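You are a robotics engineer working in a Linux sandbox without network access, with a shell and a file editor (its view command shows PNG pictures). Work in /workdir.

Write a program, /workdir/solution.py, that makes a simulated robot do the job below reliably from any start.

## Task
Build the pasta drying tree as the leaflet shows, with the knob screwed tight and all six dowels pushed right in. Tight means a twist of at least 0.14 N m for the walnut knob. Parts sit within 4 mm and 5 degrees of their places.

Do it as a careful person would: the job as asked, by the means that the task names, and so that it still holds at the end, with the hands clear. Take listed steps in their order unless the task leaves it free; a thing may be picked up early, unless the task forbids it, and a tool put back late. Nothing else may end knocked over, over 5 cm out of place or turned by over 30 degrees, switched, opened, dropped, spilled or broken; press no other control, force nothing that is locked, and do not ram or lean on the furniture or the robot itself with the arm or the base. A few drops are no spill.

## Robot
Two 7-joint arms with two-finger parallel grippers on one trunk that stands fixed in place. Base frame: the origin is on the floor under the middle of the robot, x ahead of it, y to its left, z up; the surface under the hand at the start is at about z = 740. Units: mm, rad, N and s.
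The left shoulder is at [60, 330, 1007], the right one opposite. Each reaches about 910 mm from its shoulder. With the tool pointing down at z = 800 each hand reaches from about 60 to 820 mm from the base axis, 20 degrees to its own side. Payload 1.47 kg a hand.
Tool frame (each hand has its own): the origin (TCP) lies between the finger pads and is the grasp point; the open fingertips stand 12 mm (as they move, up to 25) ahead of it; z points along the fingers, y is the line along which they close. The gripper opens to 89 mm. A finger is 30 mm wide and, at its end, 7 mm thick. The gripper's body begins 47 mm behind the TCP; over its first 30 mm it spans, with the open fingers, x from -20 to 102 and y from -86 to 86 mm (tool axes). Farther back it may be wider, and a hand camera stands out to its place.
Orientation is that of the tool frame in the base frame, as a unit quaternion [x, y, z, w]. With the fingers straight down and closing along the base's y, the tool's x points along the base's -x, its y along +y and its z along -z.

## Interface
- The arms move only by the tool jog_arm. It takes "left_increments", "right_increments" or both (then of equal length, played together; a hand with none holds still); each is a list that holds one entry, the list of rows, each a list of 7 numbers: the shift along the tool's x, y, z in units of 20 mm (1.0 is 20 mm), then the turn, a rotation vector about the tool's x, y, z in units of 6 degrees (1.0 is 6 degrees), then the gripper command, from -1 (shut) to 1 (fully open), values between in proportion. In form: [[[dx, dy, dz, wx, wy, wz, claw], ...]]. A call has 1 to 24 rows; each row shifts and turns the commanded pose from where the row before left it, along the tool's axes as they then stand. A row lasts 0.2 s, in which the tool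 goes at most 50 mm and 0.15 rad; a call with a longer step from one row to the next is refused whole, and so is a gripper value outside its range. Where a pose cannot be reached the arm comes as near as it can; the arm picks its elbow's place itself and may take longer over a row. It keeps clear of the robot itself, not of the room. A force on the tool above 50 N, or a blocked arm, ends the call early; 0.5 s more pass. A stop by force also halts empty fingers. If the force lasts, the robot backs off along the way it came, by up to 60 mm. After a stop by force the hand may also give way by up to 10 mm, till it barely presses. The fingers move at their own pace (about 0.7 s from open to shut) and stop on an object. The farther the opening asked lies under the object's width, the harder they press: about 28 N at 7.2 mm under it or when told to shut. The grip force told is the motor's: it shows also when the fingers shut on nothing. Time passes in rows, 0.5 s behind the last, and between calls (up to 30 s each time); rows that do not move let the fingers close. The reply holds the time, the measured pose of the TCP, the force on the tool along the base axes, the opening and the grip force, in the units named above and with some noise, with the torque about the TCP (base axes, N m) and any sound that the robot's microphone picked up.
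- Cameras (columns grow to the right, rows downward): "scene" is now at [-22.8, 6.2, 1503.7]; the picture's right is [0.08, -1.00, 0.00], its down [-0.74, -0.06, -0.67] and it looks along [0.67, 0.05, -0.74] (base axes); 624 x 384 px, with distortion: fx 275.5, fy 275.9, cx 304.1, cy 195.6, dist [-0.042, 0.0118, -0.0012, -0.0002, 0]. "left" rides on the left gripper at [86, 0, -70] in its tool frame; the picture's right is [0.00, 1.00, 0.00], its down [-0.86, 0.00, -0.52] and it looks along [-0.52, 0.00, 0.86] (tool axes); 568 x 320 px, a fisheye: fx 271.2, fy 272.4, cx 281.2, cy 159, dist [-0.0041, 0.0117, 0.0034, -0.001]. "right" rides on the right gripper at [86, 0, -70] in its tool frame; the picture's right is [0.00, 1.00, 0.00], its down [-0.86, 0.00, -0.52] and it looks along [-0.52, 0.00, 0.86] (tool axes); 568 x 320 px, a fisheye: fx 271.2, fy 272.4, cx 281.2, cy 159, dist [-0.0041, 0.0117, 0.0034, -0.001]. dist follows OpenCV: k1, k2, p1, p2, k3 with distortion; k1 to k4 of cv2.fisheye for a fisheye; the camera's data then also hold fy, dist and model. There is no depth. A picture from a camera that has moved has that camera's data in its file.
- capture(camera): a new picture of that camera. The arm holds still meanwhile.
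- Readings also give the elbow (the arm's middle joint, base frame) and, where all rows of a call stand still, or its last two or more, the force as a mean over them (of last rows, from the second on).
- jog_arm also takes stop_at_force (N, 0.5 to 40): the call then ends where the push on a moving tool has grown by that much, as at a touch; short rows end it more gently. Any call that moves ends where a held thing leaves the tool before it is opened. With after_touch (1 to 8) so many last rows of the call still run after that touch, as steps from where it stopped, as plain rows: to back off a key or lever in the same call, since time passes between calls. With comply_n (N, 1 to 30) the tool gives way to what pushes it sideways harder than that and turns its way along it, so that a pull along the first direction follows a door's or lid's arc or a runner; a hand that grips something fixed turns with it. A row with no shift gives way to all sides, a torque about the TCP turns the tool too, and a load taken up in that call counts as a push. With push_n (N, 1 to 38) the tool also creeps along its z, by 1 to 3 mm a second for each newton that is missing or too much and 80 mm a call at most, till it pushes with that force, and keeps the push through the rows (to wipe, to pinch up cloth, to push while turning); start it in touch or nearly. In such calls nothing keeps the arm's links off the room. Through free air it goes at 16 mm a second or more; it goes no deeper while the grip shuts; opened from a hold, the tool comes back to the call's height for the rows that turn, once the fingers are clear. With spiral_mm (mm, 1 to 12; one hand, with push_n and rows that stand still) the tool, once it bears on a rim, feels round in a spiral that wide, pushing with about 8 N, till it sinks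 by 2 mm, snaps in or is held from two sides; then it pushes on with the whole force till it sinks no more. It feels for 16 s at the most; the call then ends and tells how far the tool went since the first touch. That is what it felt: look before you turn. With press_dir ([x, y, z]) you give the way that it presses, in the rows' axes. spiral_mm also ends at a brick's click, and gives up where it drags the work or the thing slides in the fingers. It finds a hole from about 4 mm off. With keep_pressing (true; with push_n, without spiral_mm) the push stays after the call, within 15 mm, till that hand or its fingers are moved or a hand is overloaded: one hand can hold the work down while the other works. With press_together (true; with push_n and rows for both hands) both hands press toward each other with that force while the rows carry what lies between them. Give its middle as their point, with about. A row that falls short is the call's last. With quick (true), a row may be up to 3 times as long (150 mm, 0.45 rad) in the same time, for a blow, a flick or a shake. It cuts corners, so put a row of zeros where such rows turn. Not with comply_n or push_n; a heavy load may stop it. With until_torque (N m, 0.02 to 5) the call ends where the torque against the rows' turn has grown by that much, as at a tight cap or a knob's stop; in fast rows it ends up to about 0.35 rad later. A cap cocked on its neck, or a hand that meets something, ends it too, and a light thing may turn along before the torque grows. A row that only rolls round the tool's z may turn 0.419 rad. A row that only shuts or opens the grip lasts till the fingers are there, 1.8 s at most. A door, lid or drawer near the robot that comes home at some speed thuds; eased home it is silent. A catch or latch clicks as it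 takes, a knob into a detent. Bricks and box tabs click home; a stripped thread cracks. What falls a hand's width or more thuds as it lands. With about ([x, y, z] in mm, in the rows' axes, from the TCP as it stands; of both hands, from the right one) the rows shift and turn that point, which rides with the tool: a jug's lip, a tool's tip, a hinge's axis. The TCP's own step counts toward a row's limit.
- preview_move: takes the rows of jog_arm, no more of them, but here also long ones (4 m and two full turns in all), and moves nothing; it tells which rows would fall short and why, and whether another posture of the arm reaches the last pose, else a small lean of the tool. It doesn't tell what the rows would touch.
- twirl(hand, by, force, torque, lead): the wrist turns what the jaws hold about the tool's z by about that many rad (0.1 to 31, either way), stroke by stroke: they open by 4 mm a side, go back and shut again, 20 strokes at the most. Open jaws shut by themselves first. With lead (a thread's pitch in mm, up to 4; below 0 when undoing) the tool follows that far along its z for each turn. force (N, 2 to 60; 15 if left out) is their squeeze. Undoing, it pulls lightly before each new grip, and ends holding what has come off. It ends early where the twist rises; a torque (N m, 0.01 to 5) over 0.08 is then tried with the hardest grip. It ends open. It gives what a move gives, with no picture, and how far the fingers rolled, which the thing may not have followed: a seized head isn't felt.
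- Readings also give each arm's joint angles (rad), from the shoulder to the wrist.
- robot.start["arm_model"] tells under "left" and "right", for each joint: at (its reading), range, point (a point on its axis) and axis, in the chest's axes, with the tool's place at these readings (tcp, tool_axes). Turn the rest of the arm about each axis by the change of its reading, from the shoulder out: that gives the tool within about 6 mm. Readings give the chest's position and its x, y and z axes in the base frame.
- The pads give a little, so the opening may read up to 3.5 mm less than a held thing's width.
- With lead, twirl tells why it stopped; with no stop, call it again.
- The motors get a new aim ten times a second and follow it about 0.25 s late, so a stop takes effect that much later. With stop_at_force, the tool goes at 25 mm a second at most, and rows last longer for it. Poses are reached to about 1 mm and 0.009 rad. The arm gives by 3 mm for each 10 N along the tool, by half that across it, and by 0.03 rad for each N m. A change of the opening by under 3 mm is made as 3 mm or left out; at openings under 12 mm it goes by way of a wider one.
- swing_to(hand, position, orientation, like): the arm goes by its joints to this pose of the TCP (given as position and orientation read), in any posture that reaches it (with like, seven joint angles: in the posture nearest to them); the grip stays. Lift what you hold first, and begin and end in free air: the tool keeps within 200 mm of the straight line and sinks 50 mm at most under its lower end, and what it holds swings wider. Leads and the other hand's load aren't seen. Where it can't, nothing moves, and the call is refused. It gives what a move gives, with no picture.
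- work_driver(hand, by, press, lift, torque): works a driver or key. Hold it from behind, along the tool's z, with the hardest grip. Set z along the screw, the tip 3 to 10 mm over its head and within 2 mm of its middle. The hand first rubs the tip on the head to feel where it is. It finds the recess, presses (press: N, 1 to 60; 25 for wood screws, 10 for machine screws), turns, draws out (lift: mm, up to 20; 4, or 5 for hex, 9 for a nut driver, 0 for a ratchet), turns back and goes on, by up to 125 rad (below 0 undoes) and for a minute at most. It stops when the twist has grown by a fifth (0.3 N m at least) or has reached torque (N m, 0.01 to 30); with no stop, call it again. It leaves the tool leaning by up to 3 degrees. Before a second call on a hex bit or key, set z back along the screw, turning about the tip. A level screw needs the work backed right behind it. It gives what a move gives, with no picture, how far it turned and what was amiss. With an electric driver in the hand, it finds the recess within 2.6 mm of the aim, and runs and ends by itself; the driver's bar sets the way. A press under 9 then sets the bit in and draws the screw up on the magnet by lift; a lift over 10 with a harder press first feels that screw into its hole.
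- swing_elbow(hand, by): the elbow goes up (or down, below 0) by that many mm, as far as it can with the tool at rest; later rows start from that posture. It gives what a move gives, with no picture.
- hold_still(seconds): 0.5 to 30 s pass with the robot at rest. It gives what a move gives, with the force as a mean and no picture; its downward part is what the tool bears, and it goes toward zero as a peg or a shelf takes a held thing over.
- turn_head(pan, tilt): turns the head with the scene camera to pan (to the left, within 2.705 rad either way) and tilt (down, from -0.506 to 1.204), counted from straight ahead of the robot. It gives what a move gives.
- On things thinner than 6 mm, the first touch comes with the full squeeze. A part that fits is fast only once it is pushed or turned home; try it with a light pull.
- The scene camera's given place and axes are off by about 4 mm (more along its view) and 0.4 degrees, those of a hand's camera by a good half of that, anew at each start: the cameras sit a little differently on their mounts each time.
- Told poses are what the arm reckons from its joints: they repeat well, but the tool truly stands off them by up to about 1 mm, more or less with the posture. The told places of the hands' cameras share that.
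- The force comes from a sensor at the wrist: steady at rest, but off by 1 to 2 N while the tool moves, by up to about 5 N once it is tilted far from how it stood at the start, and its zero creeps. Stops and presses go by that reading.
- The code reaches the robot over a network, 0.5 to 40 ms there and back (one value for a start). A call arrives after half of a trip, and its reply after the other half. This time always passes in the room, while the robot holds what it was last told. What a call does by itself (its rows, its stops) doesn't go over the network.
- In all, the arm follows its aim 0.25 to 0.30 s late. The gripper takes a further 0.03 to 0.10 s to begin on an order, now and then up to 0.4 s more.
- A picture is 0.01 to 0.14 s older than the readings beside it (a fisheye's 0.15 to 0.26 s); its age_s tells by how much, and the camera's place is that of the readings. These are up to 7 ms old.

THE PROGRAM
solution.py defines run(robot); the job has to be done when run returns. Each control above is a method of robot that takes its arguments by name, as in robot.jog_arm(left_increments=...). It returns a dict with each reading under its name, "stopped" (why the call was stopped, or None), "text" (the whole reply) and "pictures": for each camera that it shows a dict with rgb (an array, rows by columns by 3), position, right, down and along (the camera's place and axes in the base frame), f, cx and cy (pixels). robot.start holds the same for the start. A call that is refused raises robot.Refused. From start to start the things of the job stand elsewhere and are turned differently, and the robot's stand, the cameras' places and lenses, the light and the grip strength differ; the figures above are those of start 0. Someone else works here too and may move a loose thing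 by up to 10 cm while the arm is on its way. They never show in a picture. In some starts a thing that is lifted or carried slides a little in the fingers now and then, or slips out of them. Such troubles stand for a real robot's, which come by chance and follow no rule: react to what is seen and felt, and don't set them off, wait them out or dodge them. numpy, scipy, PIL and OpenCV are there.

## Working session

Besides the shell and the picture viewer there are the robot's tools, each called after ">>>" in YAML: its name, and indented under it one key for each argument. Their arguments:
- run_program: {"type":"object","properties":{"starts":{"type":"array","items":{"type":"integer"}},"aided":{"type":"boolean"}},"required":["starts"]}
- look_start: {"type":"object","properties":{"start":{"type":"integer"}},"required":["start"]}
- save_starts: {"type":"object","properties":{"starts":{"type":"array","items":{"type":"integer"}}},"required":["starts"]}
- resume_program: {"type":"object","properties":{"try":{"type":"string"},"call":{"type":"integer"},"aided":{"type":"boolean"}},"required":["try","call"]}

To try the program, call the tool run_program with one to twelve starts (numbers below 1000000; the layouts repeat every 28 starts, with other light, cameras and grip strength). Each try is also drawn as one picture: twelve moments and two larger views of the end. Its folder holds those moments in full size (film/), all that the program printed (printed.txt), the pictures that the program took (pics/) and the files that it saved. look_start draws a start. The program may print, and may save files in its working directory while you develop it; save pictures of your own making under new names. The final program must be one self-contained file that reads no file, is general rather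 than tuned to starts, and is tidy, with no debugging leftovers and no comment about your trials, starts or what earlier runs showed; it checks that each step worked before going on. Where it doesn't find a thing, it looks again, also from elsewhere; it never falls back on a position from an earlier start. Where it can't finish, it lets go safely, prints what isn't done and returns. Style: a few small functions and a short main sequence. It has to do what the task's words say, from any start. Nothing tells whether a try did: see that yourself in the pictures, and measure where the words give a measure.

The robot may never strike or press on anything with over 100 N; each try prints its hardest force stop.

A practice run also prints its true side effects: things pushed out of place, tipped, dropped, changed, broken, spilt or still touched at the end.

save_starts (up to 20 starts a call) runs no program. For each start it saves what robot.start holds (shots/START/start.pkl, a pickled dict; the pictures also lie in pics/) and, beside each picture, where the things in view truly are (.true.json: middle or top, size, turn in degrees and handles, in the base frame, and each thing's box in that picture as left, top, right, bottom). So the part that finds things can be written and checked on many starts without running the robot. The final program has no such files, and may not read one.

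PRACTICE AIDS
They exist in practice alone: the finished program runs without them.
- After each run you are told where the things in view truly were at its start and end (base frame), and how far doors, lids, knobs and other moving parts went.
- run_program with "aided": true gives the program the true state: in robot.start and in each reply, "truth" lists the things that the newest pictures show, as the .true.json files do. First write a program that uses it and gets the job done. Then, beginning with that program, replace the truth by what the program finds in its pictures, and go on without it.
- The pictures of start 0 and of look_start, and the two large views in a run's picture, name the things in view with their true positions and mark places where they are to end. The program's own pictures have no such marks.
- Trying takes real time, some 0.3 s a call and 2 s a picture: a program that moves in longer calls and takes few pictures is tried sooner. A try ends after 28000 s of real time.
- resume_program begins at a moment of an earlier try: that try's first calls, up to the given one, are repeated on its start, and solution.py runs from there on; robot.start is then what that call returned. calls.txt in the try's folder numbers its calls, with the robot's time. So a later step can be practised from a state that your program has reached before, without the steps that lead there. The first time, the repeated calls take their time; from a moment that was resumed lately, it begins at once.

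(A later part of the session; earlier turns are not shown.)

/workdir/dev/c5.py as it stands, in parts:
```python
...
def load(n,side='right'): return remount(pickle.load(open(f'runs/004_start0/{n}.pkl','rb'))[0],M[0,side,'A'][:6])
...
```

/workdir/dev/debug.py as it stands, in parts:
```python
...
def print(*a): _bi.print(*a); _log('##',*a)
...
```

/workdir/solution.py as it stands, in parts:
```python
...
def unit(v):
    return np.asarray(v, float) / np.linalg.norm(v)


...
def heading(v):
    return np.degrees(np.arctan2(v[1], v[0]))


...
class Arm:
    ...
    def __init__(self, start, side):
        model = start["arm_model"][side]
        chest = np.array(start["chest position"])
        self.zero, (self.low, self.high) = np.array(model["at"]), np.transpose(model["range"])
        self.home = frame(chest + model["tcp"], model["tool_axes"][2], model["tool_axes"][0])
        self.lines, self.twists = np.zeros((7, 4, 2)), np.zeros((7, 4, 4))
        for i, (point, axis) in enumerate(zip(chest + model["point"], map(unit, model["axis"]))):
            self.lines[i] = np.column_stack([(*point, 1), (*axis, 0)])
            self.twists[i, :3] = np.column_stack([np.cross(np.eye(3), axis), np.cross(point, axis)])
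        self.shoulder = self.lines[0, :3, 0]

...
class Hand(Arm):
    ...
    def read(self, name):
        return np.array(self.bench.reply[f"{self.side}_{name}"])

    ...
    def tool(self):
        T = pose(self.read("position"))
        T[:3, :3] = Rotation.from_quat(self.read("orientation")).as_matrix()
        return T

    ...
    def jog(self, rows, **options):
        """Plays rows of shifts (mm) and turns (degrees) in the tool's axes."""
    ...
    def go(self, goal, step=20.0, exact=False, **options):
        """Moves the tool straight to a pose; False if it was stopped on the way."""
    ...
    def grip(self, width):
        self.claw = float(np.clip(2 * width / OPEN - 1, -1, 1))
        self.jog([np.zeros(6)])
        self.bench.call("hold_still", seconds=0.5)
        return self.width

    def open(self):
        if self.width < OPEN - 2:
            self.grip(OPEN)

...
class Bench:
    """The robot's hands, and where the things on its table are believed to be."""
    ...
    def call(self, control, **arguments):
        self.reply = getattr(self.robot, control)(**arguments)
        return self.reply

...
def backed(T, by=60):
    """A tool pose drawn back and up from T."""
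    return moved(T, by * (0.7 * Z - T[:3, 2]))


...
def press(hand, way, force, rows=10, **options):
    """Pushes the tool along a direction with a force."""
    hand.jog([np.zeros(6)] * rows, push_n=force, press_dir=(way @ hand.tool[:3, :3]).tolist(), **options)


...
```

```bash
cd /workdir && SKIP=zzzz W=330 dev/lg 018_start2 178 262 | sed -e 's/foot [^;]*; //' -e 's/rest [^;]*;//' | cut -c1-300
```

```text
178    truth right post [527, -176, 922] -26/0; hub [527, -176, 1052] 95/0; dowel [498, 172, 828] 11/90; dowel [538, 180, 757] 11/90; dowel [577, 187, 757] 11/90; dowel [617, 195, 757] -169/90; dowel [656, 202, 757] 11/90; dowel [695, 209, 757] 11/90; knob [527, -176, 1088] 30/0; rest [597, 191, 748
178    FIT 57 hub find<hold_hub<fit_dowel share 0.84 mid [ 527.  -175.9 1051.9] moved [-0.1 -0.2  0.1] [0.  0.  0.4]
178    FIT 58 hub find<hold_hub<fit_dowel share 0.84 mid [ 527.  -175.9 1051.9] moved [ 0.5 -8.2  0.1] [-0.   0.  15.4]
178    FIT 59 hub find<hold_hub<fit_dowel share 0.84 mid [ 527.  -175.9 1051.9] moved [ 0.5 -8.1  0.1] [  0.    0.  -14.5]
178    FIT 60 hub find<hold_hub<fit_dowel share 0.84 mid [ 526.9 -175.9 1051.9] moved [7.8 0.4 0.1] [-0.   0.  15.4]
178    FIT 61 hub find<hold_hub<fit_dowel share 0.84 mid [ 527.  -175.9 1051.8] moved [7.9 0.5 0.1] [ -0.    0.  -14.6]
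178    FIT 62 hub find<hold_hub<fit_dowel share 0.84 mid [ 526.9 -175.9 1051.9] moved [-0.8  7.8  0.1] [-0.   0.  15.4]
178    FIT 63 hub find<hold_hub<fit_dowel share 0.83 mid [ 527.  -175.9 1051.9] moved [-0.8  7.8  0.1] [ -0.    0.  -14.5]
178    FIT 64 hub find<hold_hub<fit_dowel share 0.83 mid [ 527.  -175.9 1052. ] moved [-8.1 -0.8  0.1] [ 0.   0.  15.2]
178    FIT 65 hub find<hold_hub<fit_dowel share 0.84 mid [ 527.  -175.9 1051.9] moved [-8.1 -0.8  0. ] [  0.    0.  -14.5]
179 t412 jog_arm r go<hold_hub<fit_dowel {'stop_at_force': 6} [ 526.9 -176.5 1085.9] F [-0.4  0.3  0.2] M [-0.05, -0.06, -0.01] w 88.7  
180 t413 jog_arm r go<hold_hub<fit_dowel {'stop_at_force': 6} [ 526.2 -176.4 1075.8] F [-0.6  0.   0.2] M [0.0, -0.1, 0.0] w 88.7  
181 t415 jog_arm r grip<hold_hub<fit_dowel  [ 526.3 -176.5 1075.8] F [-0.5  0.   0.1] M [-0.01, -0.12, -0.01] w 80.0  
183 t419 jog_arm r go<hold_hub<fit_dowel  [ 527.  -176.4 1075. ] F [-0.9  0.1  0. ] M [0.1, -0.19, -0.66] w 81.1  
184 t421 jog_arm r hold_hub<fit_dowel  [ 527.  -175.8 1076.1] F [-0.3  0.   0.2] M [-0.01, -0.03, 0.0] w 81.1  
185    truth right post [527, -175, 923] -12/0; hub [527, -174, 1053] 111/0; dowel [498, 172, 828] 11/90; dowel [538, 180, 757] 11/90; dowel [577, 187, 757] 11/90; dowel [617, 195, 757] -169/90; dowel [656, 202, 757] 11/90; dowel [695, 209, 757] 11/90; knob [527, -174, 1089] 44/0; rest [597, 191, 74
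185    FIT 66 hub find<hold_hub<fit_dowel share 0.79 mid [ 527.2 -175.2 1052.5] moved [0.  0.4 0.4] [-0.   0.  -2.1]
185    FIT 67 hub find<hold_hub<fit_dowel share 0.77 mid [ 527.2 -175.2 1052.5] moved [ 3.2 -7.   0.4] [-0.   0.  12.8]
185    FIT 68 hub find<hold_hub<fit_dowel share 0.15 mid [ 527.2 -175.2 1052.2] moved [ 3.1 -7.   0.1] [ -0.    0.  -15.9]
185    FIT 69 hub find<hold_hub<fit_dowel share 0.72 mid [ 527.2 -175.2 1052.4] moved [7.4 3.5 0.4] [-0.   0.  12.8]
185    FIT 70 hub find<hold_hub<fit_dowel share 0.07 mid [ 522.2 -175.1 1052. ] moved [ 2.3  3.6 -0. ] [-0.   0.   6.2]
185    FIT 71 hub find<hold_hub<fit_dowel share 0.11 mid [ 530.4 -178.4 1052.1] moved [0.  4.5 0. ] [-0.  -0.   1.7]
185    FIT 72 hub find<hold_hub<fit_dowel share 0.13 mid [ 531.5 -182.9 1052.1] moved [ 1.2  0.  -0. ] [-0.   0.  -3.6]
185    FIT 73 hub find<hold_hub<fit_dowel share 0.12 mid [ 531.3 -176.5 1052.2] moved [-3.3 -4.1 -0. ] [-0.  -0.  -4.8]
185    FIT 74 hub find<hold_hub<fit_dowel share 0.07 mid [ 534.8 -171.  1052.2] moved [ 0.3  1.4 -0. ] [ 0.  -0.  -7.1]
190    truth left post [527, -175, 923] -12/0; hub [527, -174, 1053] 111/0; dowel [459, 1, 1077] 61/98; dowel [538, 180, 757] 11/90; dowel [577, 187, 757] 11/90; dowel [617, 195, 757] -169/90; dowel [656, 202, 757] 11/90; dowel [695, 209, 757] 11/90; knob [527, -174, 1089] 44/0; rest [597, 191, 748]
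190    FIT 75 dowel check_load<start_dowel<fit_dowel share 0.84 mid [ 459.5    0.2 1075.5] moved [-0.3  0.1  0.8] [ 0.2  0.1 -0.2]
190    FIT 76 dowel check_load<start_dowel<fit_dowel share 0.96 mid [ 459.6    0.1 1075. ] moved [-0.6  0.1  1.2] [ 0.2  0.2 -0.1]
191 t429 jog_arm l go<start_dowel<fit_dowel {'stop_at_force': 5} [ 459.4   -1.8 1092.2] F [-0.3  0.2  0. ] M [0.01, 0.0, 0.03] w 10.1  
192    truth left post [527, -175, 923] -12/0; hub [527, -174, 1053] 111/0; dowel [470, -27, 1074] 61/98; dowel [538, 180, 757] 11/90; dowel [577, 187, 757] 11/90; dowel [617, 195, 757] -169/90; dowel [656, 202, 757] 11/90; dowel [695, 209, 757] 11/90; knob [527, -175, 1089] 45/0; rest [597, 191, 74
192    FIT 77 hub look_at_hub<start_dowel<fit_dowel share 0.97 mid [ 527.9 -174.5 1051.5] moved [-0.5  0.4  0.7] [-0.1 -0.1 -0.1]
193    truth right post [527, -175, 923] -12/0; hub [527, -174, 1053] 111/0; dowel [470, -27, 1074] 61/98; dowel [538, 180, 757] 11/90; dowel [577, 187, 757] 11/90; dowel [617, 195, 757] -169/90; dowel [656, 202, 757] 11/90; dowel [695, 209, 757] 11/90; knob [527, -175, 1089] 45/0; rest [597, 191, 7
193    FIT 78 hub look_at_hub<start_dowel<fit_dowel share 0.92 mid [ 527.2 -175.1 1053.1] moved [ 0.2 -0.2 -0.5] [-0.2 -0.1 -0.1]
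193    FIT 79 dowel check_load<start_dowel<fit_dowel share 0.88 mid [ 469.3  -27.9 1074. ] moved [ 1.2  0.5 -0.8] [-0.2 -0.  -0.1]
193    FIT 80 dowel check_load<start_dowel<fit_dowel share 0.98 mid [ 469.2  -27.9 1073.9] moved [ 1.1  0.6 -0.8] [-0.2  0.  -0.1]
194 t431 jog_arm l go<start_dowel<fit_dowel {'stop_at_force': 5} [ 465.3  -12.9 1088.5] F [-0.3  0.3 -0.1] M [-0.01, -0.01, 0.02] w 10.1  
195    truth left post [527, -175, 923] -12/0; hub [527, -175, 1053] 111/0; dowel [475, -38, 1071] 60/98; dowel [538, 180, 757] 11/90; dowel [577, 187, 757] 11/90; dowel [617, 195, 757] -169/90; dowel [656, 202, 757] 11/90; dowel [695, 209, 757] 11/90; knob [527, -175, 1089] 45/0; rest [597, 191, 74
195    FIT 81 hub look_at_hub<start_dowel<fit_dowel share 0.92 mid [ 527.8 -174.3 1051.4] moved [-0.4  0.7  0.7] [-0.1 -0.1 -0.1]
196    truth right post [527, -175, 923] -12/0; hub [527, -175, 1053] 111/0; dowel [475, -38, 1071] 60/98; dowel [538, 180, 757] 11/90; dowel [577, 187, 757] 11/90; dowel [617, 195, 757] -169/90; dowel [656, 202, 757] 11/90; dowel [695, 209, 757] 11/90; knob [527, -175, 1089] 45/0; rest [597, 191, 7
196    FIT 82 hub look_at_hub<start_dowel<fit_dowel share 0.91 mid [ 527.2 -175.1 1053.1] moved [ 0.2 -0.3 -0.5] [-0.2 -0.1 -0.1]
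196    FIT 83 dowel check_load<start_dowel<fit_dowel share 0.89 mid [ 474.7  -38.3 1070.1] moved [-0.8  0.  -0.5] [ 0.   0.5 -0.1]
196    FIT 84 dowel check_load<start_dowel<fit_dowel share 0.95 mid [ 474.8  -38.4 1070.3] moved [-0.6 -0.1 -0.5] [0.  0.4 0. ]
197 t433 jog_arm l go<start_dowel<fit_dowel {'stop_at_force': 4} [ 466.3  -17.6 1088.3] F [0.1 0.3 0.1] M [0.0, 0.03, -0.01] w 10.1  
198 t434 jog_arm l go<start_dowel<fit_dowel {'stop_at_force': 4} [ 466.1  -17.7 1088.3] F [-0.2  0.2 -0.1] M [-0.01, -0.01, 0.02] w 10.1  
199 t436 jog_arm l go<start_dowel<fit_dowel {'stop_at_force': 4} [ 470.1  -25.5 1086.4] F [-0.2 -0.3  0.8] M [-0.09, -0.02, -0.01] w 10.1  
199 ## SEAT started 5.8
200 t439 jog_arm l go<start_dowel<fit_dowel  [ 484.5  -57.3 1082.3] F [-11.3  19.1   5.5] M [0.25, 0.21, -0.39] w 10.1  
200 ## SEAT pushed 29.9 [-2.3  3.6 22.5]
201 t442 jog_arm l press<start_dowel<fit_dowel {'push_n': 1, 'press_dir': [0.59, -0.01, 0.81]} [ 479.2  -50.1 1081.5] F [-1.5  1.9 -1.1] M [0.07, 0.06, -0.04] w 9.7  
201 ## SEAT eased 30.2
202 t443 jog_arm l grip<let_go<start_dowel<fit_dowel  [ 479.5  -50.3 1082.2] F [-0.1  0.3  0.2] M [-0.01, 0.01, 0.0] w 31.5  
204 t446 jog_arm l go<let_go<start_dowel<fit_dowel  [ 463.2  -10.1 1165.6] F [-0.2  0.3  0.2] M [-0.01, 0.0, 0.01] w 31.5  
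205    truth left post [527, -175, 923] -9/0; hub [527, -175, 1053] 113/1; dowel [485, -67, 1064] 52/97; dowel [538, 180, 757] 11/90; dowel [577, 187, 757] 11/90; dowel [617, 195, 757] -169/90; dowel [656, 202, 757] 11/90; dowel [695, 209, 757] 11/90; knob [527, -175, 1089] 47/0
205    FIT 85 hub look_at_hub<dowel_depth<fit_dowel share 0.74 mid [ 527.5 -175.  1052.7] moved [-0.1  0.  -0.2] [-0.  -0.  -0.1]
205    FIT 86 dowel dowel_depth<fit_dowel share 0.84 mid [ 486.   -69.1 1065.4] moved [0.  0.3 0.6] [ 0.1  0.1 -0. ]
205    FIT 87 dowel dowel_depth<fit_dowel share 0.95 mid [ 486.   -69.1 1065.3] moved [0.  0.3 0.6] [ 0.1  0.2 -0. ]
205    FIT 88 dowel dowel_depth<fit_dowel share 0.21 mid [ 482.6  -60.2 1066.8] moved [0.  0.3 1.2] [ 0.1  0.1 -0. ]
205    FIT 89 dowel dowel_depth<fit_dowel share 0.46 mid [ 482.5  -60.1 1066.7] moved [0.  0.3 1.3] [ 0.1  0.2 -0. ]
205    FIT 90 dowel dowel_depth<fit_dowel share 0.21 mid [ 482.   -58.9 1066.9] moved [ 0.   0.3 -5.3] [ 0.   0.2 -0. ]
205    FIT 91 dowel dowel_depth<fit_dowel share 0.51 mid [ 480.3  -54.4 1067.6] moved [ 0.   0.3 -0.4] [ 0.1  0.2 -0. ]
205 ## SEAT seen 25.4 0.95
206 t448 jog_arm r grip<fit_dowel  [ 527.3 -175.8 1076. ] F [-0.6 -0.2  0.1] M [0.03, -0.1, -0.01] w 88.7  
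208 t451 jog_arm r go<fit_dowel  [ 526.8 -176.2 1126. ] F [-0.3 -0.3 -0.2] M [0.04, -0.06, -0.01] w 88.7  
208 == STEP 5 fit_dowel 1 1
209 t452 jog_arm l grip<open<pick_up<fit_dowel  [ 463.1  -10.2 1165.5] F [-0.1  0.2 -0.1] M [-0.02, 0.0, 0.01] w 88.3  
215    truth left post [528, -174, 922] -9/0; hub [528, -174, 1052] 113/0; dowel [484, -66, 1062] 49/96; dowel [538, 180, 757] 11/90; dowel [577, 187, 757] 11/90; dowel [617, 195, 757] -169/90; dowel [656, 202, 757] 11/90; dowel [695, 209, 757] 11/90; knob [528, -174, 1088] 47/0; rest [597, 191, 748
215    FIT 92 dowel find<pick_up<fit_dowel share 0.85 mid [536.7 178.5 755.8] moved [ 3.3  3.9 -1.2] [0.  0.  0.5]
215    FIT 93 dowel find<pick_up<fit_dowel share 0.85 mid [536.7 178.5 755.8] moved [-0.8  6.  -1.2] [0.  0.  0.5]
215    FIT 94 dowel find<pick_up<fit_dowel share 0.23 mid [536.8 179.1 746. ] moved [-0.7  6.6  1. ] [ 0.  -0.   0.5]
215    FIT 95 dowel find<pick_up<fit_dowel share 0.76 mid [575.9 184.5 756.9] moved [-1.6  4.5 -0.1] [0.  0.  0.5]
215    FIT 96 dowel find<pick_up<fit_dowel share 0.78 mid [578.1 185.6 746.2] moved [0.6 5.6 1.2] [ 0.  -0.   0.5]
216 t462 jog_arm l grip<pick_up<fit_dowel  [519.8 252.3 848.6] F [0.  0.3 0.2] M [0.0, 0.02, 0.0] w 30.4  
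218 t465 jog_arm l go<pick_up<fit_dowel  [526.6 228.  802.7] F [-0.2  0.2  0.2] M [0.01, 0.01, 0.03] w 30.4  
219 t467 jog_arm l go<pick_up<fit_dowel {'stop_at_force': 7} [532.1 208.1 771. ] F [-0.3  0.3  0.3] M [0.01, 0.0, 0.04] w 30.4  
220    truth left post [528, -174, 922] -9/0; hub [528, -174, 1052] 113/0; dowel [484, -66, 1062] 49/96; dowel [538, 180, 757] 11/90; dowel [577, 187, 757] 11/90; dowel [617, 195, 757] -169/90; dowel [656, 202, 757] 11/90; dowel [695, 209, 757] 11/90; knob [528, -174, 1088] 47/0; rest [597, 191, 748
220    FIT 97 dowel find<pick_up<fit_dowel share 0.99 mid [536.4 179.5 756.1] moved [-0.3  1.   0.3] [-0.  -0.   0.1]
221 t468 jog_arm l grip<pick_up<fit_dowel  [532.1 208.1 771. ] F [-0.5  0.2  0.1] M [0.0, -0.02, 0.06] w 10.1  
223 t472 jog_arm l go<pick_up<fit_dowel  [532.2 208.6 841.5] F [0.  0.1 0. ] M [0.01, 0.02, 0.0] w 10.1  
224    truth left post [528, -174, 922] -9/0; hub [528, -174, 1052] 113/0; dowel [484, -66, 1062] 49/96; dowel [538, 180, 827] 11/90; dowel [577, 187, 757] 11/90; dowel [617, 195, 757] -169/90; dowel [656, 202, 757] 11/90; dowel [695, 209, 757] 11/90; knob [528, -174, 1088] 47/0; rest [597, 191, 748
224    FIT 98 dowel check_load<pick_up<fit_dowel share 0.98 mid [537.5 180.2 826.9] moved [ 0.4 -0.9 -0.2] [ 0.2 -0.2  0.1]
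224    FIT 99 dowel check_load<pick_up<fit_dowel share 0.98 mid [537.5 179.9 826.9] moved [ 0.6 -0.9  0. ] [ 0.2 -0.4  0.1]
228    truth right post [528, -174, 922] -9/0; hub [528, -174, 1052] 113/0; dowel [484, -66, 1062] 49/96; dowel [538, 180, 827] 11/90; dowel [577, 187, 757] 11/90; dowel [617, 195, 757] -169/90; dowel [656, 202, 757] 11/90; dowel [695, 209, 757] 11/90; knob [528, -174, 1088] 47/0; rest [597, 191, 74
228    FIT 100 hub find<hold_hub<fit_dowel share 0.83 mid [ 527.6 -174.8 1052.2] moved [ 0.4  0.4 -0.3] [-0.  0.  2.]
228    FIT 101 hub find<hold_hub<fit_dowel share 0.83 mid [ 527.6 -174.8 1052.3] moved [ 3.3 -7.  -0.3] [-0.  0. 17.]
228    FIT 102 hub find<hold_hub<fit_dowel share 0.83 mid [ 527.6 -174.8 1052.2] moved [ 3.3 -7.  -0.3] [ -0.   0. -13.]
228    FIT 103 hub find<hold_hub<fit_dowel share 0.83 mid [ 527.7 -174.8 1052.2] moved [ 7.9  3.3 -0.2] [-0.  0. 17.]
228    FIT 104 hub find<hold_hub<fit_dowel share 0.84 mid [ 527.6 -174.8 1052.2] moved [ 7.9  3.3 -0.3] [ -0.   0. -13.]
228    FIT 105 hub find<hold_hub<fit_dowel share 0.84 mid [ 527.7 -174.8 1052.2] moved [-2.4  7.9 -0.3] [-0.  0. 17.]
228    FIT 106 hub find<hold_hub<fit_dowel share 0.84 mid [ 527.6 -174.8 1052.2] moved [-2.5  7.9 -0.3] [ -0.   0. -13.]
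228    FIT 107 hub find<hold_hub<fit_dowel share 0.83 mid [ 527.6 -174.8 1052.3] moved [-7.1 -2.4 -0.3] [-0.  0. 17.]
228    FIT 108 hub find<hold_hub<fit_dowel share 0.83 mid [ 527.6 -174.8 1052.3] moved [-7.1 -2.4 -0.3] [ -0.   0. -13.]
229 t479 jog_arm r go<hold_hub<fit_dowel {'stop_at_force': 6} [ 527.4 -174.6 1085.6] F [-0.2 -0.3  0.1] M [0.04, -0.04, 0.0] w 88.7  
230 t480 jog_arm r go<hold_hub<fit_dowel {'stop_at_force': 6} [ 527.5 -175.5 1076.4] F [-0.4  0.2  0. ] M [-0.02, -0.08, -0.01] w 88.7  
231 t482 jog_arm r grip<hold_hub<fit_dowel  [ 527.6 -175.4 1076.4] F [-0.5  0.1  0. ] M [0.02, -0.11, -0.02] w 80.0  
233 t488 jog_arm r go<hold_hub<fit_dowel  [ 527.6 -175.1 1075. ] F [-0.5 -0.3 -2.6] M [0.08, -0.13, 0.49] w 82.5  
234 t490 jog_arm r hold_hub<fit_dowel  [ 527.9 -175.2 1077.3] F [-0.6  0.2 -2.8] M [-0.02, -0.07, 0.0] w 81.1  
235    truth right post [528, -174, 924] -59/0; hub [528, -174, 1054] 57/0; dowel [593, -77, 1064] -7/96; dowel [538, 180, 827] 11/90; dowel [577, 187, 757] 11/90; dowel [617, 195, 757] -169/90; dowel [656, 202, 757] 11/90; dowel [695, 209, 757] 11/90; knob [528, -174, 1090] -3/0; rest [597, 191, 74
235    FIT 109 hub find<hold_hub<fit_dowel share 0.65 mid [ 528.  -174.7 1053.6] moved [-0.1  0.3  0.3] [-0.   0.   2.5]
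235    FIT 110 hub find<hold_hub<fit_dowel share 0.12 mid [ 528.5 -173.4 1053.3] moved [-4.2 -4.9 -0.1] [0.  0.  4.6]
235    FIT 111 hub find<hold_hub<fit_dowel share 0.65 mid [ 528.  -174.7 1053.6] moved [-4.7 -6.2  0.3] [ -0.    0.  -12.5]
235    FIT 112 hub find<hold_hub<fit_dowel share 0.09 mid [ 525.9 -175.6 1053.3] moved [ 4.4 -5.1 -0. ] [ 0.   0.  11.8]
235    FIT 113 hub find<hold_hub<fit_dowel share 0.65 mid [ 528.  -174.7 1053.6] moved [ 6.4 -4.3  0.3] [ -0.    0.  -12.5]
235    FIT 114 hub find<hold_hub<fit_dowel share 0.11 mid [ 526.6 -176.6 1053.3] moved [3.  5.1 0. ] [-0.  0.  8.]
235    FIT 115 hub find<hold_hub<fit_dowel share 0.11 mid [ 524.4 -178.5 1053.3] moved [0.8 3.1 0. ] [-0.  -0.  -7.3]
235    FIT 116 hub find<hold_hub<fit_dowel share 0.08 mid [ 530.9 -176.3 1053.3] moved [-3.8  3.3  0. ] [0.  0.  0.3]
235    FIT 117 hub find<hold_hub<fit_dowel share 0.08 mid [ 532.4 -178.  1053.3] moved [-2.2  1.7  0. ] [-0.   0.   5.4]
240    truth left post [528, -174, 924] -60/0; hub [528, -174, 1054] 57/0; dowel [593, -77, 1064] -7/96; dowel [442, -8, 1078] 64/98; dowel [577, 187, 757] 11/90; dowel [617, 195, 757] -169/90; dowel [656, 202, 757] 11/90; dowel [695, 209, 757] 11/90; knob [528, -174, 1090] -4/0; rest [597, 191, 748
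240    FIT 118 dowel check_load<start_dowel<fit_dowel share 0.84 mid [ 442.2   -8.3 1076.7] moved [ 0.9 -0.1  1.2] [ 0.  -0.6  0. ]
240    FIT 119 dowel check_load<start_dowel<fit_dowel share 0.98 mid [ 442.2   -8.3 1076.1] moved [ 0.4 -0.1  1.6] [ 0.  -0.3  0. ]
241 t498 jog_arm l go<start_dowel<fit_dowel {'stop_at_force': 5} [ 441.7   -9.3 1091.2] F [-0.5  0.2  0.1] M [0.0, -0.02, 0.04] w 10.1  
242    truth left post [528, -174, 924] -60/0; hub [528, -174, 1054] 57/0; dowel [593, -77, 1064] -7/96; dowel [455, -34, 1074] 61/97; dowel [577, 187, 757] 11/90; dowel [617, 195, 757] -169/90; dowel [656, 202, 757] 11/90; dowel [695, 209, 757] 11/90; knob [528, -174, 1090] -4/0; rest [597, 191, 74
242    FIT 120 hub look_at_hub<start_dowel<fit_dowel share 0.97 mid [ 528.  -173.8 1052.1] moved [-0.3  0.8  0.9] [-0.1 -0.  -0. ]
243    truth right post [528, -174, 924] -60/0; hub [528, -174, 1054] 57/0; dowel [593, -77, 1064] -7/96; dowel [455, -34, 1074] 61/97; dowel [577, 187, 757] 11/90; dowel [617, 195, 757] -169/90; dowel [656, 202, 757] 11/90; dowel [695, 209, 757] 11/90; knob [528, -174, 1090] -4/0; rest [597, 191, 7
243    FIT 121 hub look_at_hub<start_dowel<fit_dowel share 0.69 mid [ 528.  -174.8 1054. ] moved [ 0.2  0.1 -0.2] [-0.  -0.1 -0.1]
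243    FIT 122 dowel check_load<start_dowel<fit_dowel share 0.90 mid [ 454.5  -34.3 1073.3] moved [ 0.6  0.3 -0.8] [-0.1  0.6 -0. ]
243    FIT 123 dowel check_load<start_dowel<fit_dowel share 0.99 mid [ 454.5  -34.3 1073.3] moved [ 0.6  0.3 -0.8] [-0.1  0.5 -0. ]
244 t500 jog_arm l go<start_dowel<fit_dowel {'stop_at_force': 5} [ 447.9  -20.1 1088.7] F [-0.4  0.2 -0.2] M [-0.03, -0.03, 0.04] w 10.1  
245    truth left post [528, -174, 924] -60/0; hub [528, -174, 1054] 57/0; dowel [593, -77, 1064] -7/96; dowel [461, -44, 1071] 64/98; dowel [577, 187, 757] 11/90; dowel [617, 195, 757] -169/90; dowel [656, 202, 757] 11/90; dowel [695, 209, 757] 11/90; knob [528, -174, 1090] -4/0; rest [597, 191, 74
245    FIT 124 hub look_at_hub<start_dowel<fit_dowel share 0.96 mid [ 528.  -173.6 1052. ] moved [-0.3  0.9  1. ] [-0.2 -0.  -0. ]
246    truth right post [528, -174, 924] -60/0; hub [528, -174, 1054] 57/0; dowel [593, -77, 1064] -7/96; dowel [461, -44, 1071] 64/98; dowel [577, 187, 757] 11/90; dowel [617, 195, 757] -169/90; dowel [656, 202, 757] 11/90; dowel [695, 209, 757] 11/90; knob [528, -174, 1090] -4/0; rest [597, 191, 7
246    FIT 125 hub look_at_hub<start_dowel<fit_dowel share 0.65 mid [ 528.  -174.7 1054. ] moved [ 0.2  0.1 -0.3] [-0.  -0.1 -0.1]
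246    FIT 126 dowel check_load<start_dowel<fit_dowel share 0.93 mid [ 460.2  -44.3 1070.6] moved [-0.6  0.2 -0.6] [ 0.   0.3 -0. ]
246    FIT 127 dowel check_load<start_dowel<fit_dowel share 0.93 mid [ 460.2  -44.3 1070.6] moved [-0.6  0.1 -0.7] [-0.   0.3 -0. ]
247 t501 jog_arm l go<start_dowel<fit_dowel {'stop_at_force': 4} [ 450.5  -24.4 1088.6] F [-0.4  0.2  0.1] M [0.0, -0.01, 0.03] w 10.1  
248 t503 jog_arm l go<start_dowel<fit_dowel {'stop_at_force': 4} [ 453.6  -32.7 1087.4] F [-0.2  0.1 -0.2] M [-0.01, -0.04, 0.06] w 10.1  
248 ## SEAT started 5.6
249 t506 jog_arm l go<start_dowel<fit_dowel  [ 473.   -63.3 1082. ] F [-12.1  19.6   3.4] M [0.23, 0.17, -0.21] w 10.1  
249 ## SEAT pushed 30.4 [-0.2  1.7 23.2]
250 t509 jog_arm l press<start_dowel<fit_dowel {'push_n': 1, 'press_dir': [0.59, -0.01, 0.81]} [ 466.8  -56.1 1081.4] F [ 0.   2.7 -2.1] M [0.19, 0.05, 0.17] w 9.7  
250 ## SEAT eased 30.4
251 t510 jog_arm l grip<let_go<start_dowel<fit_dowel  [ 466.3  -57.3 1082.8] F [-0.5  0.3  0.1] M [-0.03, -0.02, 0.03] w 31.5  
253 t514 jog_arm l go<let_go<start_dowel<fit_dowel  [ 446.2  -18.3 1166. ] F [-0.2  0.2 -0.1] M [-0.03, -0.01, 0.01] w 31.5  
254    truth left post [531, -174, 923] -65/1; hub [528, -175, 1054] 55/1; dowel [597, -81, 1065] -5/97; dowel [474, -69, 1066] 58/97; dowel [577, 187, 757] 11/90; dowel [617, 195, 757] -169/90; dowel [656, 202, 757] 11/90; dowel [695, 209, 757] 11/90; knob [528, -176, 1090] -9/1
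254    FIT 128 hub look_at_hub<dowel_depth<fit_dowel share 0.85 mid [ 527.9 -174.9 1053.3] moved [ 0.  -0.   0.3] [-0.  -0.   0.1]
254    FIT 129 dowel dowel_depth<fit_dowel share 0.83 mid [ 473.6  -69.4 1066.6] moved [ 0.  -0.5  5.3] [-0.2  0.2  0. ]
254    FIT 130 dowel dowel_depth<fit_dowel share 0.92 mid [ 473.6  -69.4 1066.6] moved [ 0.  -0.6  5.3] [-0.3  0.2  0. ]
254    FIT 131 dowel dowel_depth<fit_dowel share 0.80 mid [ 473.5  -69.4 1066.5] moved [ 0.  -0.4 -3.6] [-0.2  0.2  0. ]
254    FIT 132 dowel dowel_depth<fit_dowel share 0.90 mid [ 473.6  -69.3 1066.5] moved [ 0.  -0.5 -3.6] [-0.2  0.2  0. ]
254    FIT 133 dowel dowel_depth<fit_dowel share 0.00 mid [ 467.2  -57.3 1068.5] moved [ 0.  -0.5  2.1] [-0.2  0.2  0. ]
254    FIT 134 dowel dowel_depth<fit_dowel share 0.85 mid [ 467.1  -56.9 1068.5] moved [ 0.  -0.6  2.5] [-0.2  0.2  0. ]
254 ## SEAT seen 20.7 0.92
255 t515 jog_arm l grip<push_home<fit_dowel  [ 446.3  -18.4 1165.7] F [-0.3  0.4 -0.1] M [-0.04, -0.02, 0.02] w 0.0  
261 t523 jog_arm l go<push_home<fit_dowel {'stop_at_force': 3} [ 416.5   40.2 1084.3] F [-0.4 -0.2  0.5] M [0.07, 0.04, 0.07] w 0.0 STOP stopped in row 2 (left hand): the force on the tool changed by as much as was asked; the commanded pose now lies on the row's line, as far along as the tool got st
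262 t527 jog_arm l press<push_home<fit_dowel {'push_n': 32, 'press_dir': [-0.0, 0.0, 1.0]} [ 428.    30.3 1085.6] F [-13.4  26.5   9.9] M [-0.01, -0.06, 0.07] w 0.0  
  File "solution.py", line 1171, in run
    try: _run(_Robot(robot))
         ~~~~^^^^^^^^^^^^^^^
  File "solution.py", line 1103, in run
    insist(bench, fit_dowel, slot, (first + slot) % 6)
    ~~~~~~^^^^^^^^^^^^^^^^^^^^^^^^^^^^^^^^^^^^^^^^^^^^
  File "solution.py", line 1166, in insist
    return _insist(bench,step,*a,**k)
  File "solution.py", line 1091, in insist
    raise Trouble("too many setbacks")
<run_path>.Trouble: too many setbacks
```

```bash
cd /workdir && SKIP=zzzz W=330 dev/lg 018_start2 262 275 | sed -e 's/foot [^;]*; //' -e 's/rest [^;]*;//' | cut -c1-260 | grep -v "File\|\^\^"; ls runs/018_start2; cat shots/2/pics/000_scene.true.json | python -c "
import json,sys
d=json.load(sys.stdin)
print(type(d), d.keys() if isinstance(d,dict) else len(d))
for t in (d if isinstance(d,list) else d.get('things',[]))[:5]: print(t)"
```

```text
262 t527 jog_arm l press<push_home<fit_dowel {'push_n': 32, 'press_dir': [-0.0, 0.0, 1.0]} [ 428.    30.3 1085.6] F [-13.4  26.5   9.9] M [-0.01, -0.06, 0.07] w 0.0  
263 t530 jog_arm l press<push_home<fit_dowel {'push_n': 1, 'press_dir': [-0.02, -0.01, 1.0]} [ 418.9   38.  1084.2] F [-1.1  2.   0.6] M [0.06, 0.04, 0.04] w 0.0  
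264 t531 jog_arm l go<push_home<fit_dowel  [ 405.2   63.3 1088.4] F [-0.5  0.1  0.2] M [0.02, 0.02, 0.06] w 0.0  
265 t532 jog_arm l grip<push_home<fit_dowel  [ 404.7   63.5 1088.4] F [-0.4  0.3  0.2] M [0.03, 0.03, 0.04] w 40.1  
271    truth left post [533, -175, 922] -66/1; hub [530, -176, 1052] 55/1; dowel [599, -82, 1065] -4/97; dowel [475, -70, 1063] 54/96; dowel [577, 187, 757] 11/90; dowel [617, 195, 757] -169/90; dowel [656, 202, 757] 11/90; dowel [695, 209, 757] 11/90; knob [5
271    FIT 135 hub look_at_hub<dowel_depth<fit_dowel share 0.58 mid [ 527.9 -174.9 1053.6] moved [ 0.1 -0.1  0.1] [0. 0. 0.]
271    FIT 136 dowel dowel_depth<fit_dowel share 0.68 mid [ 475.3  -71.3 1066.4] moved [ 0.  -0.3  2.8] [0.4 0.  0. ]
271    FIT 137 dowel dowel_depth<fit_dowel share 0.77 mid [ 475.4  -71.2 1066.4] moved [ 0.  -0.4  2.9] [0.5 0.1 0. ]
271    FIT 138 dowel dowel_depth<fit_dowel share 0.70 mid [ 475.3  -71.1 1066.4] moved [-0.  -0.3 -5.9] [0.4 0.  0. ]
271    FIT 139 dowel dowel_depth<fit_dowel share 0.78 mid [ 475.4  -71.1 1066.4] moved [-0.  -0.4 -6. ] [0.5 0.1 0. ]
271    FIT 140 dowel dowel_depth<fit_dowel share 0.26 mid [ 470.7  -62.1 1067.9] moved [-0.  -0.3 -3.8] [0.4 0.  0. ]
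271    FIT 141 dowel dowel_depth<fit_dowel share 0.44 mid [ 468.9  -58.4 1068.4] moved [-0.  -0.4  0.4] [0.5 0.1 0. ]
271 ## SEAT seen 23.0 0.78
271 ## Setback: the dowel does not go home
272 t540 jog_arm l grip<let_go<regroup  [ 437.4    0.9 1173.8] F [-0.4  0.3  0.3] M [0.0, 0.0, 0.03] w 61.9  
274 t543 jog_arm l go<let_go<regroup  [ 416.7   40.2 1256.8] F [-0.3  0.3  0.3] M [0.01, 0.0, 0.02] w 61.9  
275 t545 jog_arm r grip<let_go<regroup  [ 529.9 -176.  1074.3] F [-0.3  0.   0.7] M [-0.01, -0.08, 0.0] w 88.7  
    try: _run(_Robot(robot))
    insist(bench, fit_dowel, slot, (first + slot) % 6)
    return _insist(bench,step,*a,**k)
    raise Trouble("too many setbacks")
<run_path>.Trouble: too many setbacks

calls.txt
film
film.png
fits.pkl
log.txt
pics
printed.txt
solution.py
states.pkl
<class 'dict'> dict_keys(['time_s', 'things'])
{'name': 'marble foot', 'centre': [627.0, -56.0, 772.0], 'size': [170.0, 170.0, 64.0], 'yaw': -87.0, 'tilt': 0, 'foot_top_z': [740.0, 804.0], 'box': [265, 158, 308, 193]}
{'name': 'beech post', 'centre': [610.0, -445.0, 753.0], 'size': [26.0, 30.0, 316.0], 'yaw': 108.0, 'tilt': 90, 'foot_top_z': [740.0, 766.0], 'box': [347, 150, 408, 182]}
{'name': 'six-sided hub', 'centre': [760.0, -340.0, 758.0], 'size': [80.0, 92.0, 36.0], 'yaw': 20.0, 'tilt': 0, 'foot_top_z': [740.0, 776.0], 'box': [336, 133, 355, 152]}
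{'name': 'birch dowel', 'centre': [499.0, 172.0, 757.0], 'size': [10.0, 10.0, 200.0], 'yaw': 11.0, 'tilt': 90, 'foot_top_z': [751.0, 763.0], 'box': [201, 200, 255, 219]}
{'name': 'birch dowel', 'centre': [538.0, 180.0, 757.0], 'size': [10.0, 10.0, 200.0], 'yaw': 11.0, 'tilt': 90, 'foot_top_z': [751.0, 763.0], 'box': [199, 191, 253, 210]}
```

```bash
cd /workdir && for r in runs/01[3-8]_start2; do echo == $r; grep -h "SEAT \(seen\|pushed\|eased\)" $r/log.txt | cut -c1-80; grep "   truth" $r/log.txt | tail -1 | cut -c1-260; done
```

```text
== runs/013_start2
== runs/014_start2
164    truth left foot [554, -163, 772] -89/0; post [554, -163, 922] -29/0; hub [554, -163, 1052] 92/0; dowel [499, 172, 757] 11/90; dowel [538, 180, 757] 11/90; dowel [577, 187, 757] 11/90; dowel [618, 195, 757] -169/90; dowel [656, 202, 757] 11/90; dowel [69
== runs/015_start2
178    truth right foot [555, -163, 772] -74/0; post [554, -163, 922] -11/0; hub [554, -163, 1052] 112/0; dowel [499, -29, 1073] 72/100; dowel [538, 180, 757] 11/90; dowel [577, 187, 757] 11/90; dowel [618, 195, 757] -169/90; dowel [656, 202, 757] 11/90; dowel
== runs/016_start2
189    truth left foot [553, -163, 772] -68/0; post [553, -163, 923] -7/0; hub [553, -163, 1053] 116/0; dowel [505, -60, 1065] 74/98; dowel [538, 180, 757] 11/90; dowel [577, 187, 757] 11/90; dowel [618, 195, 757] -169/90; dowel [656, 202, 757] 11/90; dowel [6
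== runs/017_start2
204    truth right foot [552, -164, 772] -67/0; post [554, -164, 935] -6/1; hub [556, -164, 1065] 116/1; dowel [508, -61, 1075] 57/97; dowel [538, 180, 757] 11/90; dowel [577, 187, 757] 11/90; dowel [618, 195, 757] -169/90; dowel [656, 202, 757] 11/90; dowel [
== runs/018_start2
200 ## SEAT pushed 29.9 [-2.3  3.6 22.5]
201 ## SEAT eased 30.2
205 ## SEAT seen 25.4 0.95
249 ## SEAT pushed 30.4 [-0.2  1.7 23.2]
250 ## SEAT eased 30.4
254 ## SEAT seen 20.7 0.92
271 ## SEAT seen 23.0 0.78
286 ## SEAT seen 26.0 0.0
305 ## SEAT seen 10.4 0.31
319 ## SEAT seen 26.0 0.0
337 ## SEAT seen 9.8 0.32
351 ## SEAT seen 26.0 0.0
369 ## SEAT seen 16.0 0.25
369    truth left foot [537, -176, 772] -127/0; post [537, -176, 922] -67/0; hub [537, -176, 1052] 52/1; dowel [611, -85, 1061] -14/95; dowel [491, -68, 1060] 48/95; dowel [577, 187, 757] 11/90; dowel [617, 195, 757] -169/90; dowel [656, 202, 757] 11/90; dowelgrep: runs/013_start2/log.txt: No such file or directory
grep: runs/013_start2/log.txt: No such file or directory
```

```bash
cd /workdir && for r in 016 017; do echo == $r; SKIP=FIT W=400 dev/lg ${r}_start2 178 210 | sed -e 's/foot [^;]*; //' -e 's/rest [^;]*;//' -e 's/; dowel \[538.*//' | cut -c1-330 | grep -v "File\|\^\^" | tail -32; done
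```

```text
== 016
178 t407 jog_arm l go<aim_dowel {'stop_at_force': 5} [ 480.8   -5.9 1092.8] F [-0.4  0.3  0.2] M [0.01, -0.01, 0.03] w 10.1  
179    truth left post [553, -162, 924] -7/0; hub [553, -162, 1054] 115/1; dowel [493, -30, 1074] 74/100
180    truth right post [553, -162, 924] -7/0; hub [553, -162, 1054] 115/1; dowel [493, -30, 1074] 74/100
181 t409 jog_arm l go<aim_dowel {'stop_at_force': 5} [ 482.1   -8.1 1092.2] F [-0.1  0.2 -0.1] M [-0.02, 0.0, 0.01] w 10.1  
182 t410 jog_arm l go<aim_dowel {'stop_at_force': 5} [ 482.4   -8.2 1093.1] F [-0.2  0.1 -0.1] M [0.0, -0.01, 0.02] w 10.1  
182 == STEP 9 push_dowel 0
183 t428 jog_arm l press<push_dowel {'push_n': 10, 'press_dir': [0.58, -0.0, 0.82], 'spiral_mm': 3} [ 491.5  -26.6 1092. ] F [-3.6  7.2  2.3] M [0.08, 0.01, -0.02] w 10.1  the left tool went since the first touch: [2.3, -4.7, 1.0]
183 ## SEAT dowel [ -0.3   0.2 -16. ] [-1.2 -0.5 57. ]
184 t431 jog_arm l press<push_dowel {'push_n': 18, 'press_dir': [0.59, -0.01, 0.81]} [ 495.   -32.2 1090.8] F [-7.1 12.4  3. ] M [0.08, 0.08, -0.13] w 10.1  
184 ## SEAT dowel [ -0.5   0.  -22.6] [-1.1 -0.7 57. ]
185 t434 jog_arm l press<push_dowel {'push_n': 26, 'press_dir': [0.59, -0.02, 0.81]} [ 501.7  -46.  1088.8] F [-11.3  18.7   5.5] M [0.17, 0.16, -0.25] w 10.1  
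185 ## SEAT dowel [ -1.    0.2 -38.1] [-1.1 -0.8 57. ]
186 t434 jog_arm l grip<let_go<push_dowel  [ 502.5  -54.8 1084.8] F [-0.2  0.1  0.2] M [0.01, 0.0, 0.02] w 31.5  
188 t438 jog_arm l go<let_go<push_dowel  [ 486.3  -15.6 1170.7] F [-0.1  0.1  0. ] M [-0.01, 0.01, 0.01] w 31.5  
189    truth left post [553, -163, 923] -7/0; hub [553, -163, 1053] 116/0; dowel [505, -60, 1065] 74/98
== 017
182 == STEP 9 push_dowel 0
183 t414 jog_arm l press<push_dowel {'push_n': 6, 'press_dir': [0.58, -0.0, 0.82]} [ 489.2  -22.1 1090.7] F [-3.5  4.7  1.1] M [0.05, 0.03, -0.06] w 10.1  
184    truth right post [554, -164, 923] -7/0; hub [555, -165, 1053] 115/0; dowel [501, -46, 1072] 75/100
184 ## 6 told -11.5 F [-0.1  1.2  5.8] right -3.8 hub [-0.2 -0.4 -3.4] [ 0.1 -0.2 -0.1] 0.86 wr 80.8 true depth 8.4 100 0 [553.0, -163.0, 772.0] 923.0
185 t418 jog_arm l press<push_dowel {'push_n': 10, 'press_dir': [0.58, -0.0, 0.81]} [ 490.6  -24.4 1090.6] F [-5.8  9.   2.6] M [0.04, 0.07, -0.15] w 10.1  
186    truth right post [554, -165, 922] -8/1; hub [555, -167, 1053] 115/1; dowel [502, -49, 1072] 75/100
186 ## 10 told -14.1 F [-0.7  1.5 10.9] right -6.4 hub [-0.9  0.  -5.9] [ 0.3 -0.7 -0.1] 0.86 wr 80.8 true depth 9.7 100 1 [553.0, -163.0, 772.0] 922.0
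187 t422 jog_arm l press<push_dowel {'push_n': 14, 'press_dir': [0.58, -0.01, 0.81]} [ 491.6  -25.7 1090.5] F [-6.2 10.3  3. ] M [0.04, 0.11, -0.17] w 10.1  
188    truth right post [555, -166, 922] -8/1; hub [556, -168, 1053] 115/1; dowel [503, -50, 1072] 74/100
188 ## 14 told -15.7 F [-0.9  1.3 12.3] right -7.6 hub [-0.8  0.2 -7. ] [ 0.3 -1.1 -0.1] 0.84 wr 80.8 true depth 9.7 100 1 [553.0, -163.0, 772.0] 922.0
189 t426 jog_arm l press<push_dowel {'push_n': 18, 'press_dir': [0.58, -0.0, 0.82]} [ 495.2  -33.5 1089.5] F [-7.7 12.6  3. ] M [0.12, 0.15, -0.2] w 10.1  
190    truth right post [555, -166, 922] -8/1; hub [556, -169, 1052] 115/1; dowel [506, -58, 1070] 74/100
190 ## 18 told -24.3 F [-0.4  1.7 15. ] right -8.4 hub [-1.1  0.2 -7.8] [ 0.2 -1.2 -0.1] 0.88 wr 80.8 true depth 17.4 100 1 [553.0, -163.0, 772.0] 922.0
191 t429 jog_arm l press<push_dowel {'push_n': 22, 'press_dir': [0.58, -0.01, 0.81]} [ 501.3  -44.5 1088. ] F [-11.6  17.3   4.9] M [0.11, 0.16, -0.32] w 10.1  
192    truth right post [555, -168, 923] -8/2; hub [557, -172, 1053] 114/2; dowel [512, -69, 1069] 73/100
192 ## 22 told -36.9 F [-1.2  3.2 21.1] right -11.3 hub [ -2.6   0.1 -10.8] [ 0.3 -2.  -0.3] 0.8 wr 80.4 true depth 26.9 100 2 [553.0, -164.0, 773.0] 923.0
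193 t433 jog_arm l press<push_dowel {'push_n': 26, 'press_dir': [0.58, -0.01, 0.81]} [ 502.7  -47.4 1087.8] F [-14.5  21.2   6.1] M [0.12, 0.24, -0.4] w 10.1  
194    truth right post [556, -170, 923] -8/3; hub [558, -175, 1054] 114/2; dowel [513, -72, 1069] 70/100
194 ## 26 told -40.1 F [-1.6  4.2 26. ] right -14.0 hub [ -4.1   0.7 -13.5] [ 0.6 -2.5 -0.2] 0.81 wr 80.4 true depth 26.9 100 2 [553.0, -164.0, 773.0] 923.0
195 t437 jog_arm l press<push_dowel {'push_n': 30, 'press_dir': [0.59, -0.01, 0.81]} [ 510.4  -66.1 1082.7] F [-12.9  18.7   4.3] M [0.21, 0.24, -0.34] w 10.1  
196    truth right post [555, -169, 923] -8/2; hub [558, -174, 1053] 115/2; dowel [513, -71, 1068] 68/99
196 ## 30 told -60.8 F [-0.3  3.8 22.8] right -13.1 hub [ -3.7   0.7 -12.6] [ 0.2 -2.2 -0.1] 0.78 wr 80.4 true depth 26.9 99 2 [553.0, -164.0, 773.0] 923.0
197 t441 jog_arm l press<push_dowel {'push_n': 34, 'press_dir': [0.59, -0.01, 0.81]} [ 523.1  -95.  1077. ] F [-14.7  18.1   3.9] M [0.22, 0.22, -0.29] w 10.1  
198    truth right post [555, -169, 923] -8/2; hub [558, -174, 1053] 115/2; dowel [513, -71, 1068] 66/99
198 ## 34 told -92.9 F [ 0.1  5.7 22.9] right -13.1 hub [ -3.5   0.7 -12.7] [ 0.1 -2.1 -0.1] 0.8 wr 80.4 true depth 26.9 99 2 [553.0, -164.0, 773.0] 923.0
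199 t445 jog_arm l press<push_dowel {'push_n': 38, 'press_dir': [0.59, -0.01, 0.81]} [ 533.4 -118.7 1076.1] F [-22.5  27.9   8.1] M [0.27, 0.32, -0.34] w 9.7  
200    truth right post [557, -173, 925] -7/4; hub [561, -180, 1055] 115/3; dowel [516, -77, 1071] 66/100
200 ## 38 told -118.4 F [-1.9  8.6 35.7] right -19.4 hub [ -6.8   0.5 -19.2] [ 0.3 -3.2 -0.3] 0.68 wr 80.0 true depth 26.9 100 3 [553.0, -165.0, 775.0] 925.0
201 t447 jog_arm l grip<let_go<push_dowel  [ 537.3 -118.2 1072.6] F [-17.3  25.8   5.1] M [-0.02, 0.11, -0.08] w 39.1  
203 t449 jog_arm l go<let_go<push_dowel  [ 528.1 -103.3 1103.4] F [-1.7  2.2 -1.2] M [-0.16, -0.06, 0.1] w 31.5 STOP stopped in row 4 (left hand): the held thing left the tool; the commanded pose is now the measured one stopped in row 4 (left hand): the held thing left the tool; the commanded pose is now the measured one
204    truth right post [554, -164, 935] -6/1; hub [556, -164, 1065] 116/1; dowel [508, -61, 1075] 57/97
204 ## free told -97.9 F [1.7 0.6 2.5] right 0.8 hub [-13.1  -1.3  -0.7] [-0.5 -1.2  0.7] 0.8 wr 80.0 true depth 25.6 97 1 [552.0, -164.0, 772.0] 935.0
```

```bash
cd /workdir && cat > dev/exp1.py <<'EOF'

import pickle,builtins
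np.set_printoptions(precision=1,suppress=True,linewidth=200)
def status(b,tag):
    r=b.robot.capture(camera='right')
    t={}
    for x in r['truth']: t.setdefault(x['name'].split()[-1],[]).append(x)
    hub=t['hub'][0]; h=np.array(hub['centre'])
    out=[]
    for d in t['dowel']:
        if d['centre'][2]>1000:
            v=np.array(d['centre'])-h
            out.append(f"d{140-np.linalg.norm(v-[0,0,2])+0.3:.1f} h{heading(v):.0f} z{v[2]:.0f} {d['yaw']:.0f}/{d['tilt']}")
    way=b.left.tool[:3,:3]@unit([0.59,-0.01,0.81])
    print(tag,'t%.0f'%b.reply['clock'],'L',b.left.tool[:3,3],'F%.1f'%-(b.left.read('wrist_force')@way),b.left.read('wrist_force'),'hub',hub['tilt'],out)
def prep(robot):
    robot.start={**pickle.loads(_ST),**robot.start}
    b=Bench(robot); b.left.claw=b.right.claw=-1.0
    return b
EOF
cat > dev/x.sh <<'EOF'
#!/bin/sh
# dev/x.sh START file
cd /workdir; cat src/*.py dev/exp1.py $2 > solution.py
python - $1 >> solution.py <<'PY'
import sys,pickle
st=pickle.load(open(f"shots/{int(sys.argv[1])%28}/start.pkl",'rb'))
print('_ST='+repr(pickle.dumps({k:st[k] for k in('arm_model','chest position')})))
PY
python -m py_compile solution.py
EOF
chmod +x dev/x.sh
cat > dev/e1.py <<'EOF'
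def run(robot):
    b=prep(robot); L=b.left
    way=unit([0.59,-0.01,0.81])
    status(b,'0')
    for i in range(12):
        L.jog([[*(way*2),0,0,0]]*2+[np.zeros(6)]*3)
        status(b,i+1)
    press(L,L.tool[:3,:3]@way,1,rows=12)
    status(b,'eased')
    L.grip(31); status(b,'open')
    L.go(backed(L.tool,60)); status(b,'back')
    for i in range(3):
        b.call('hold_still',seconds=20); status(b,'wait')
EOF
dev/x.sh 2 dev/e1.py
```

```text
(no output)
```

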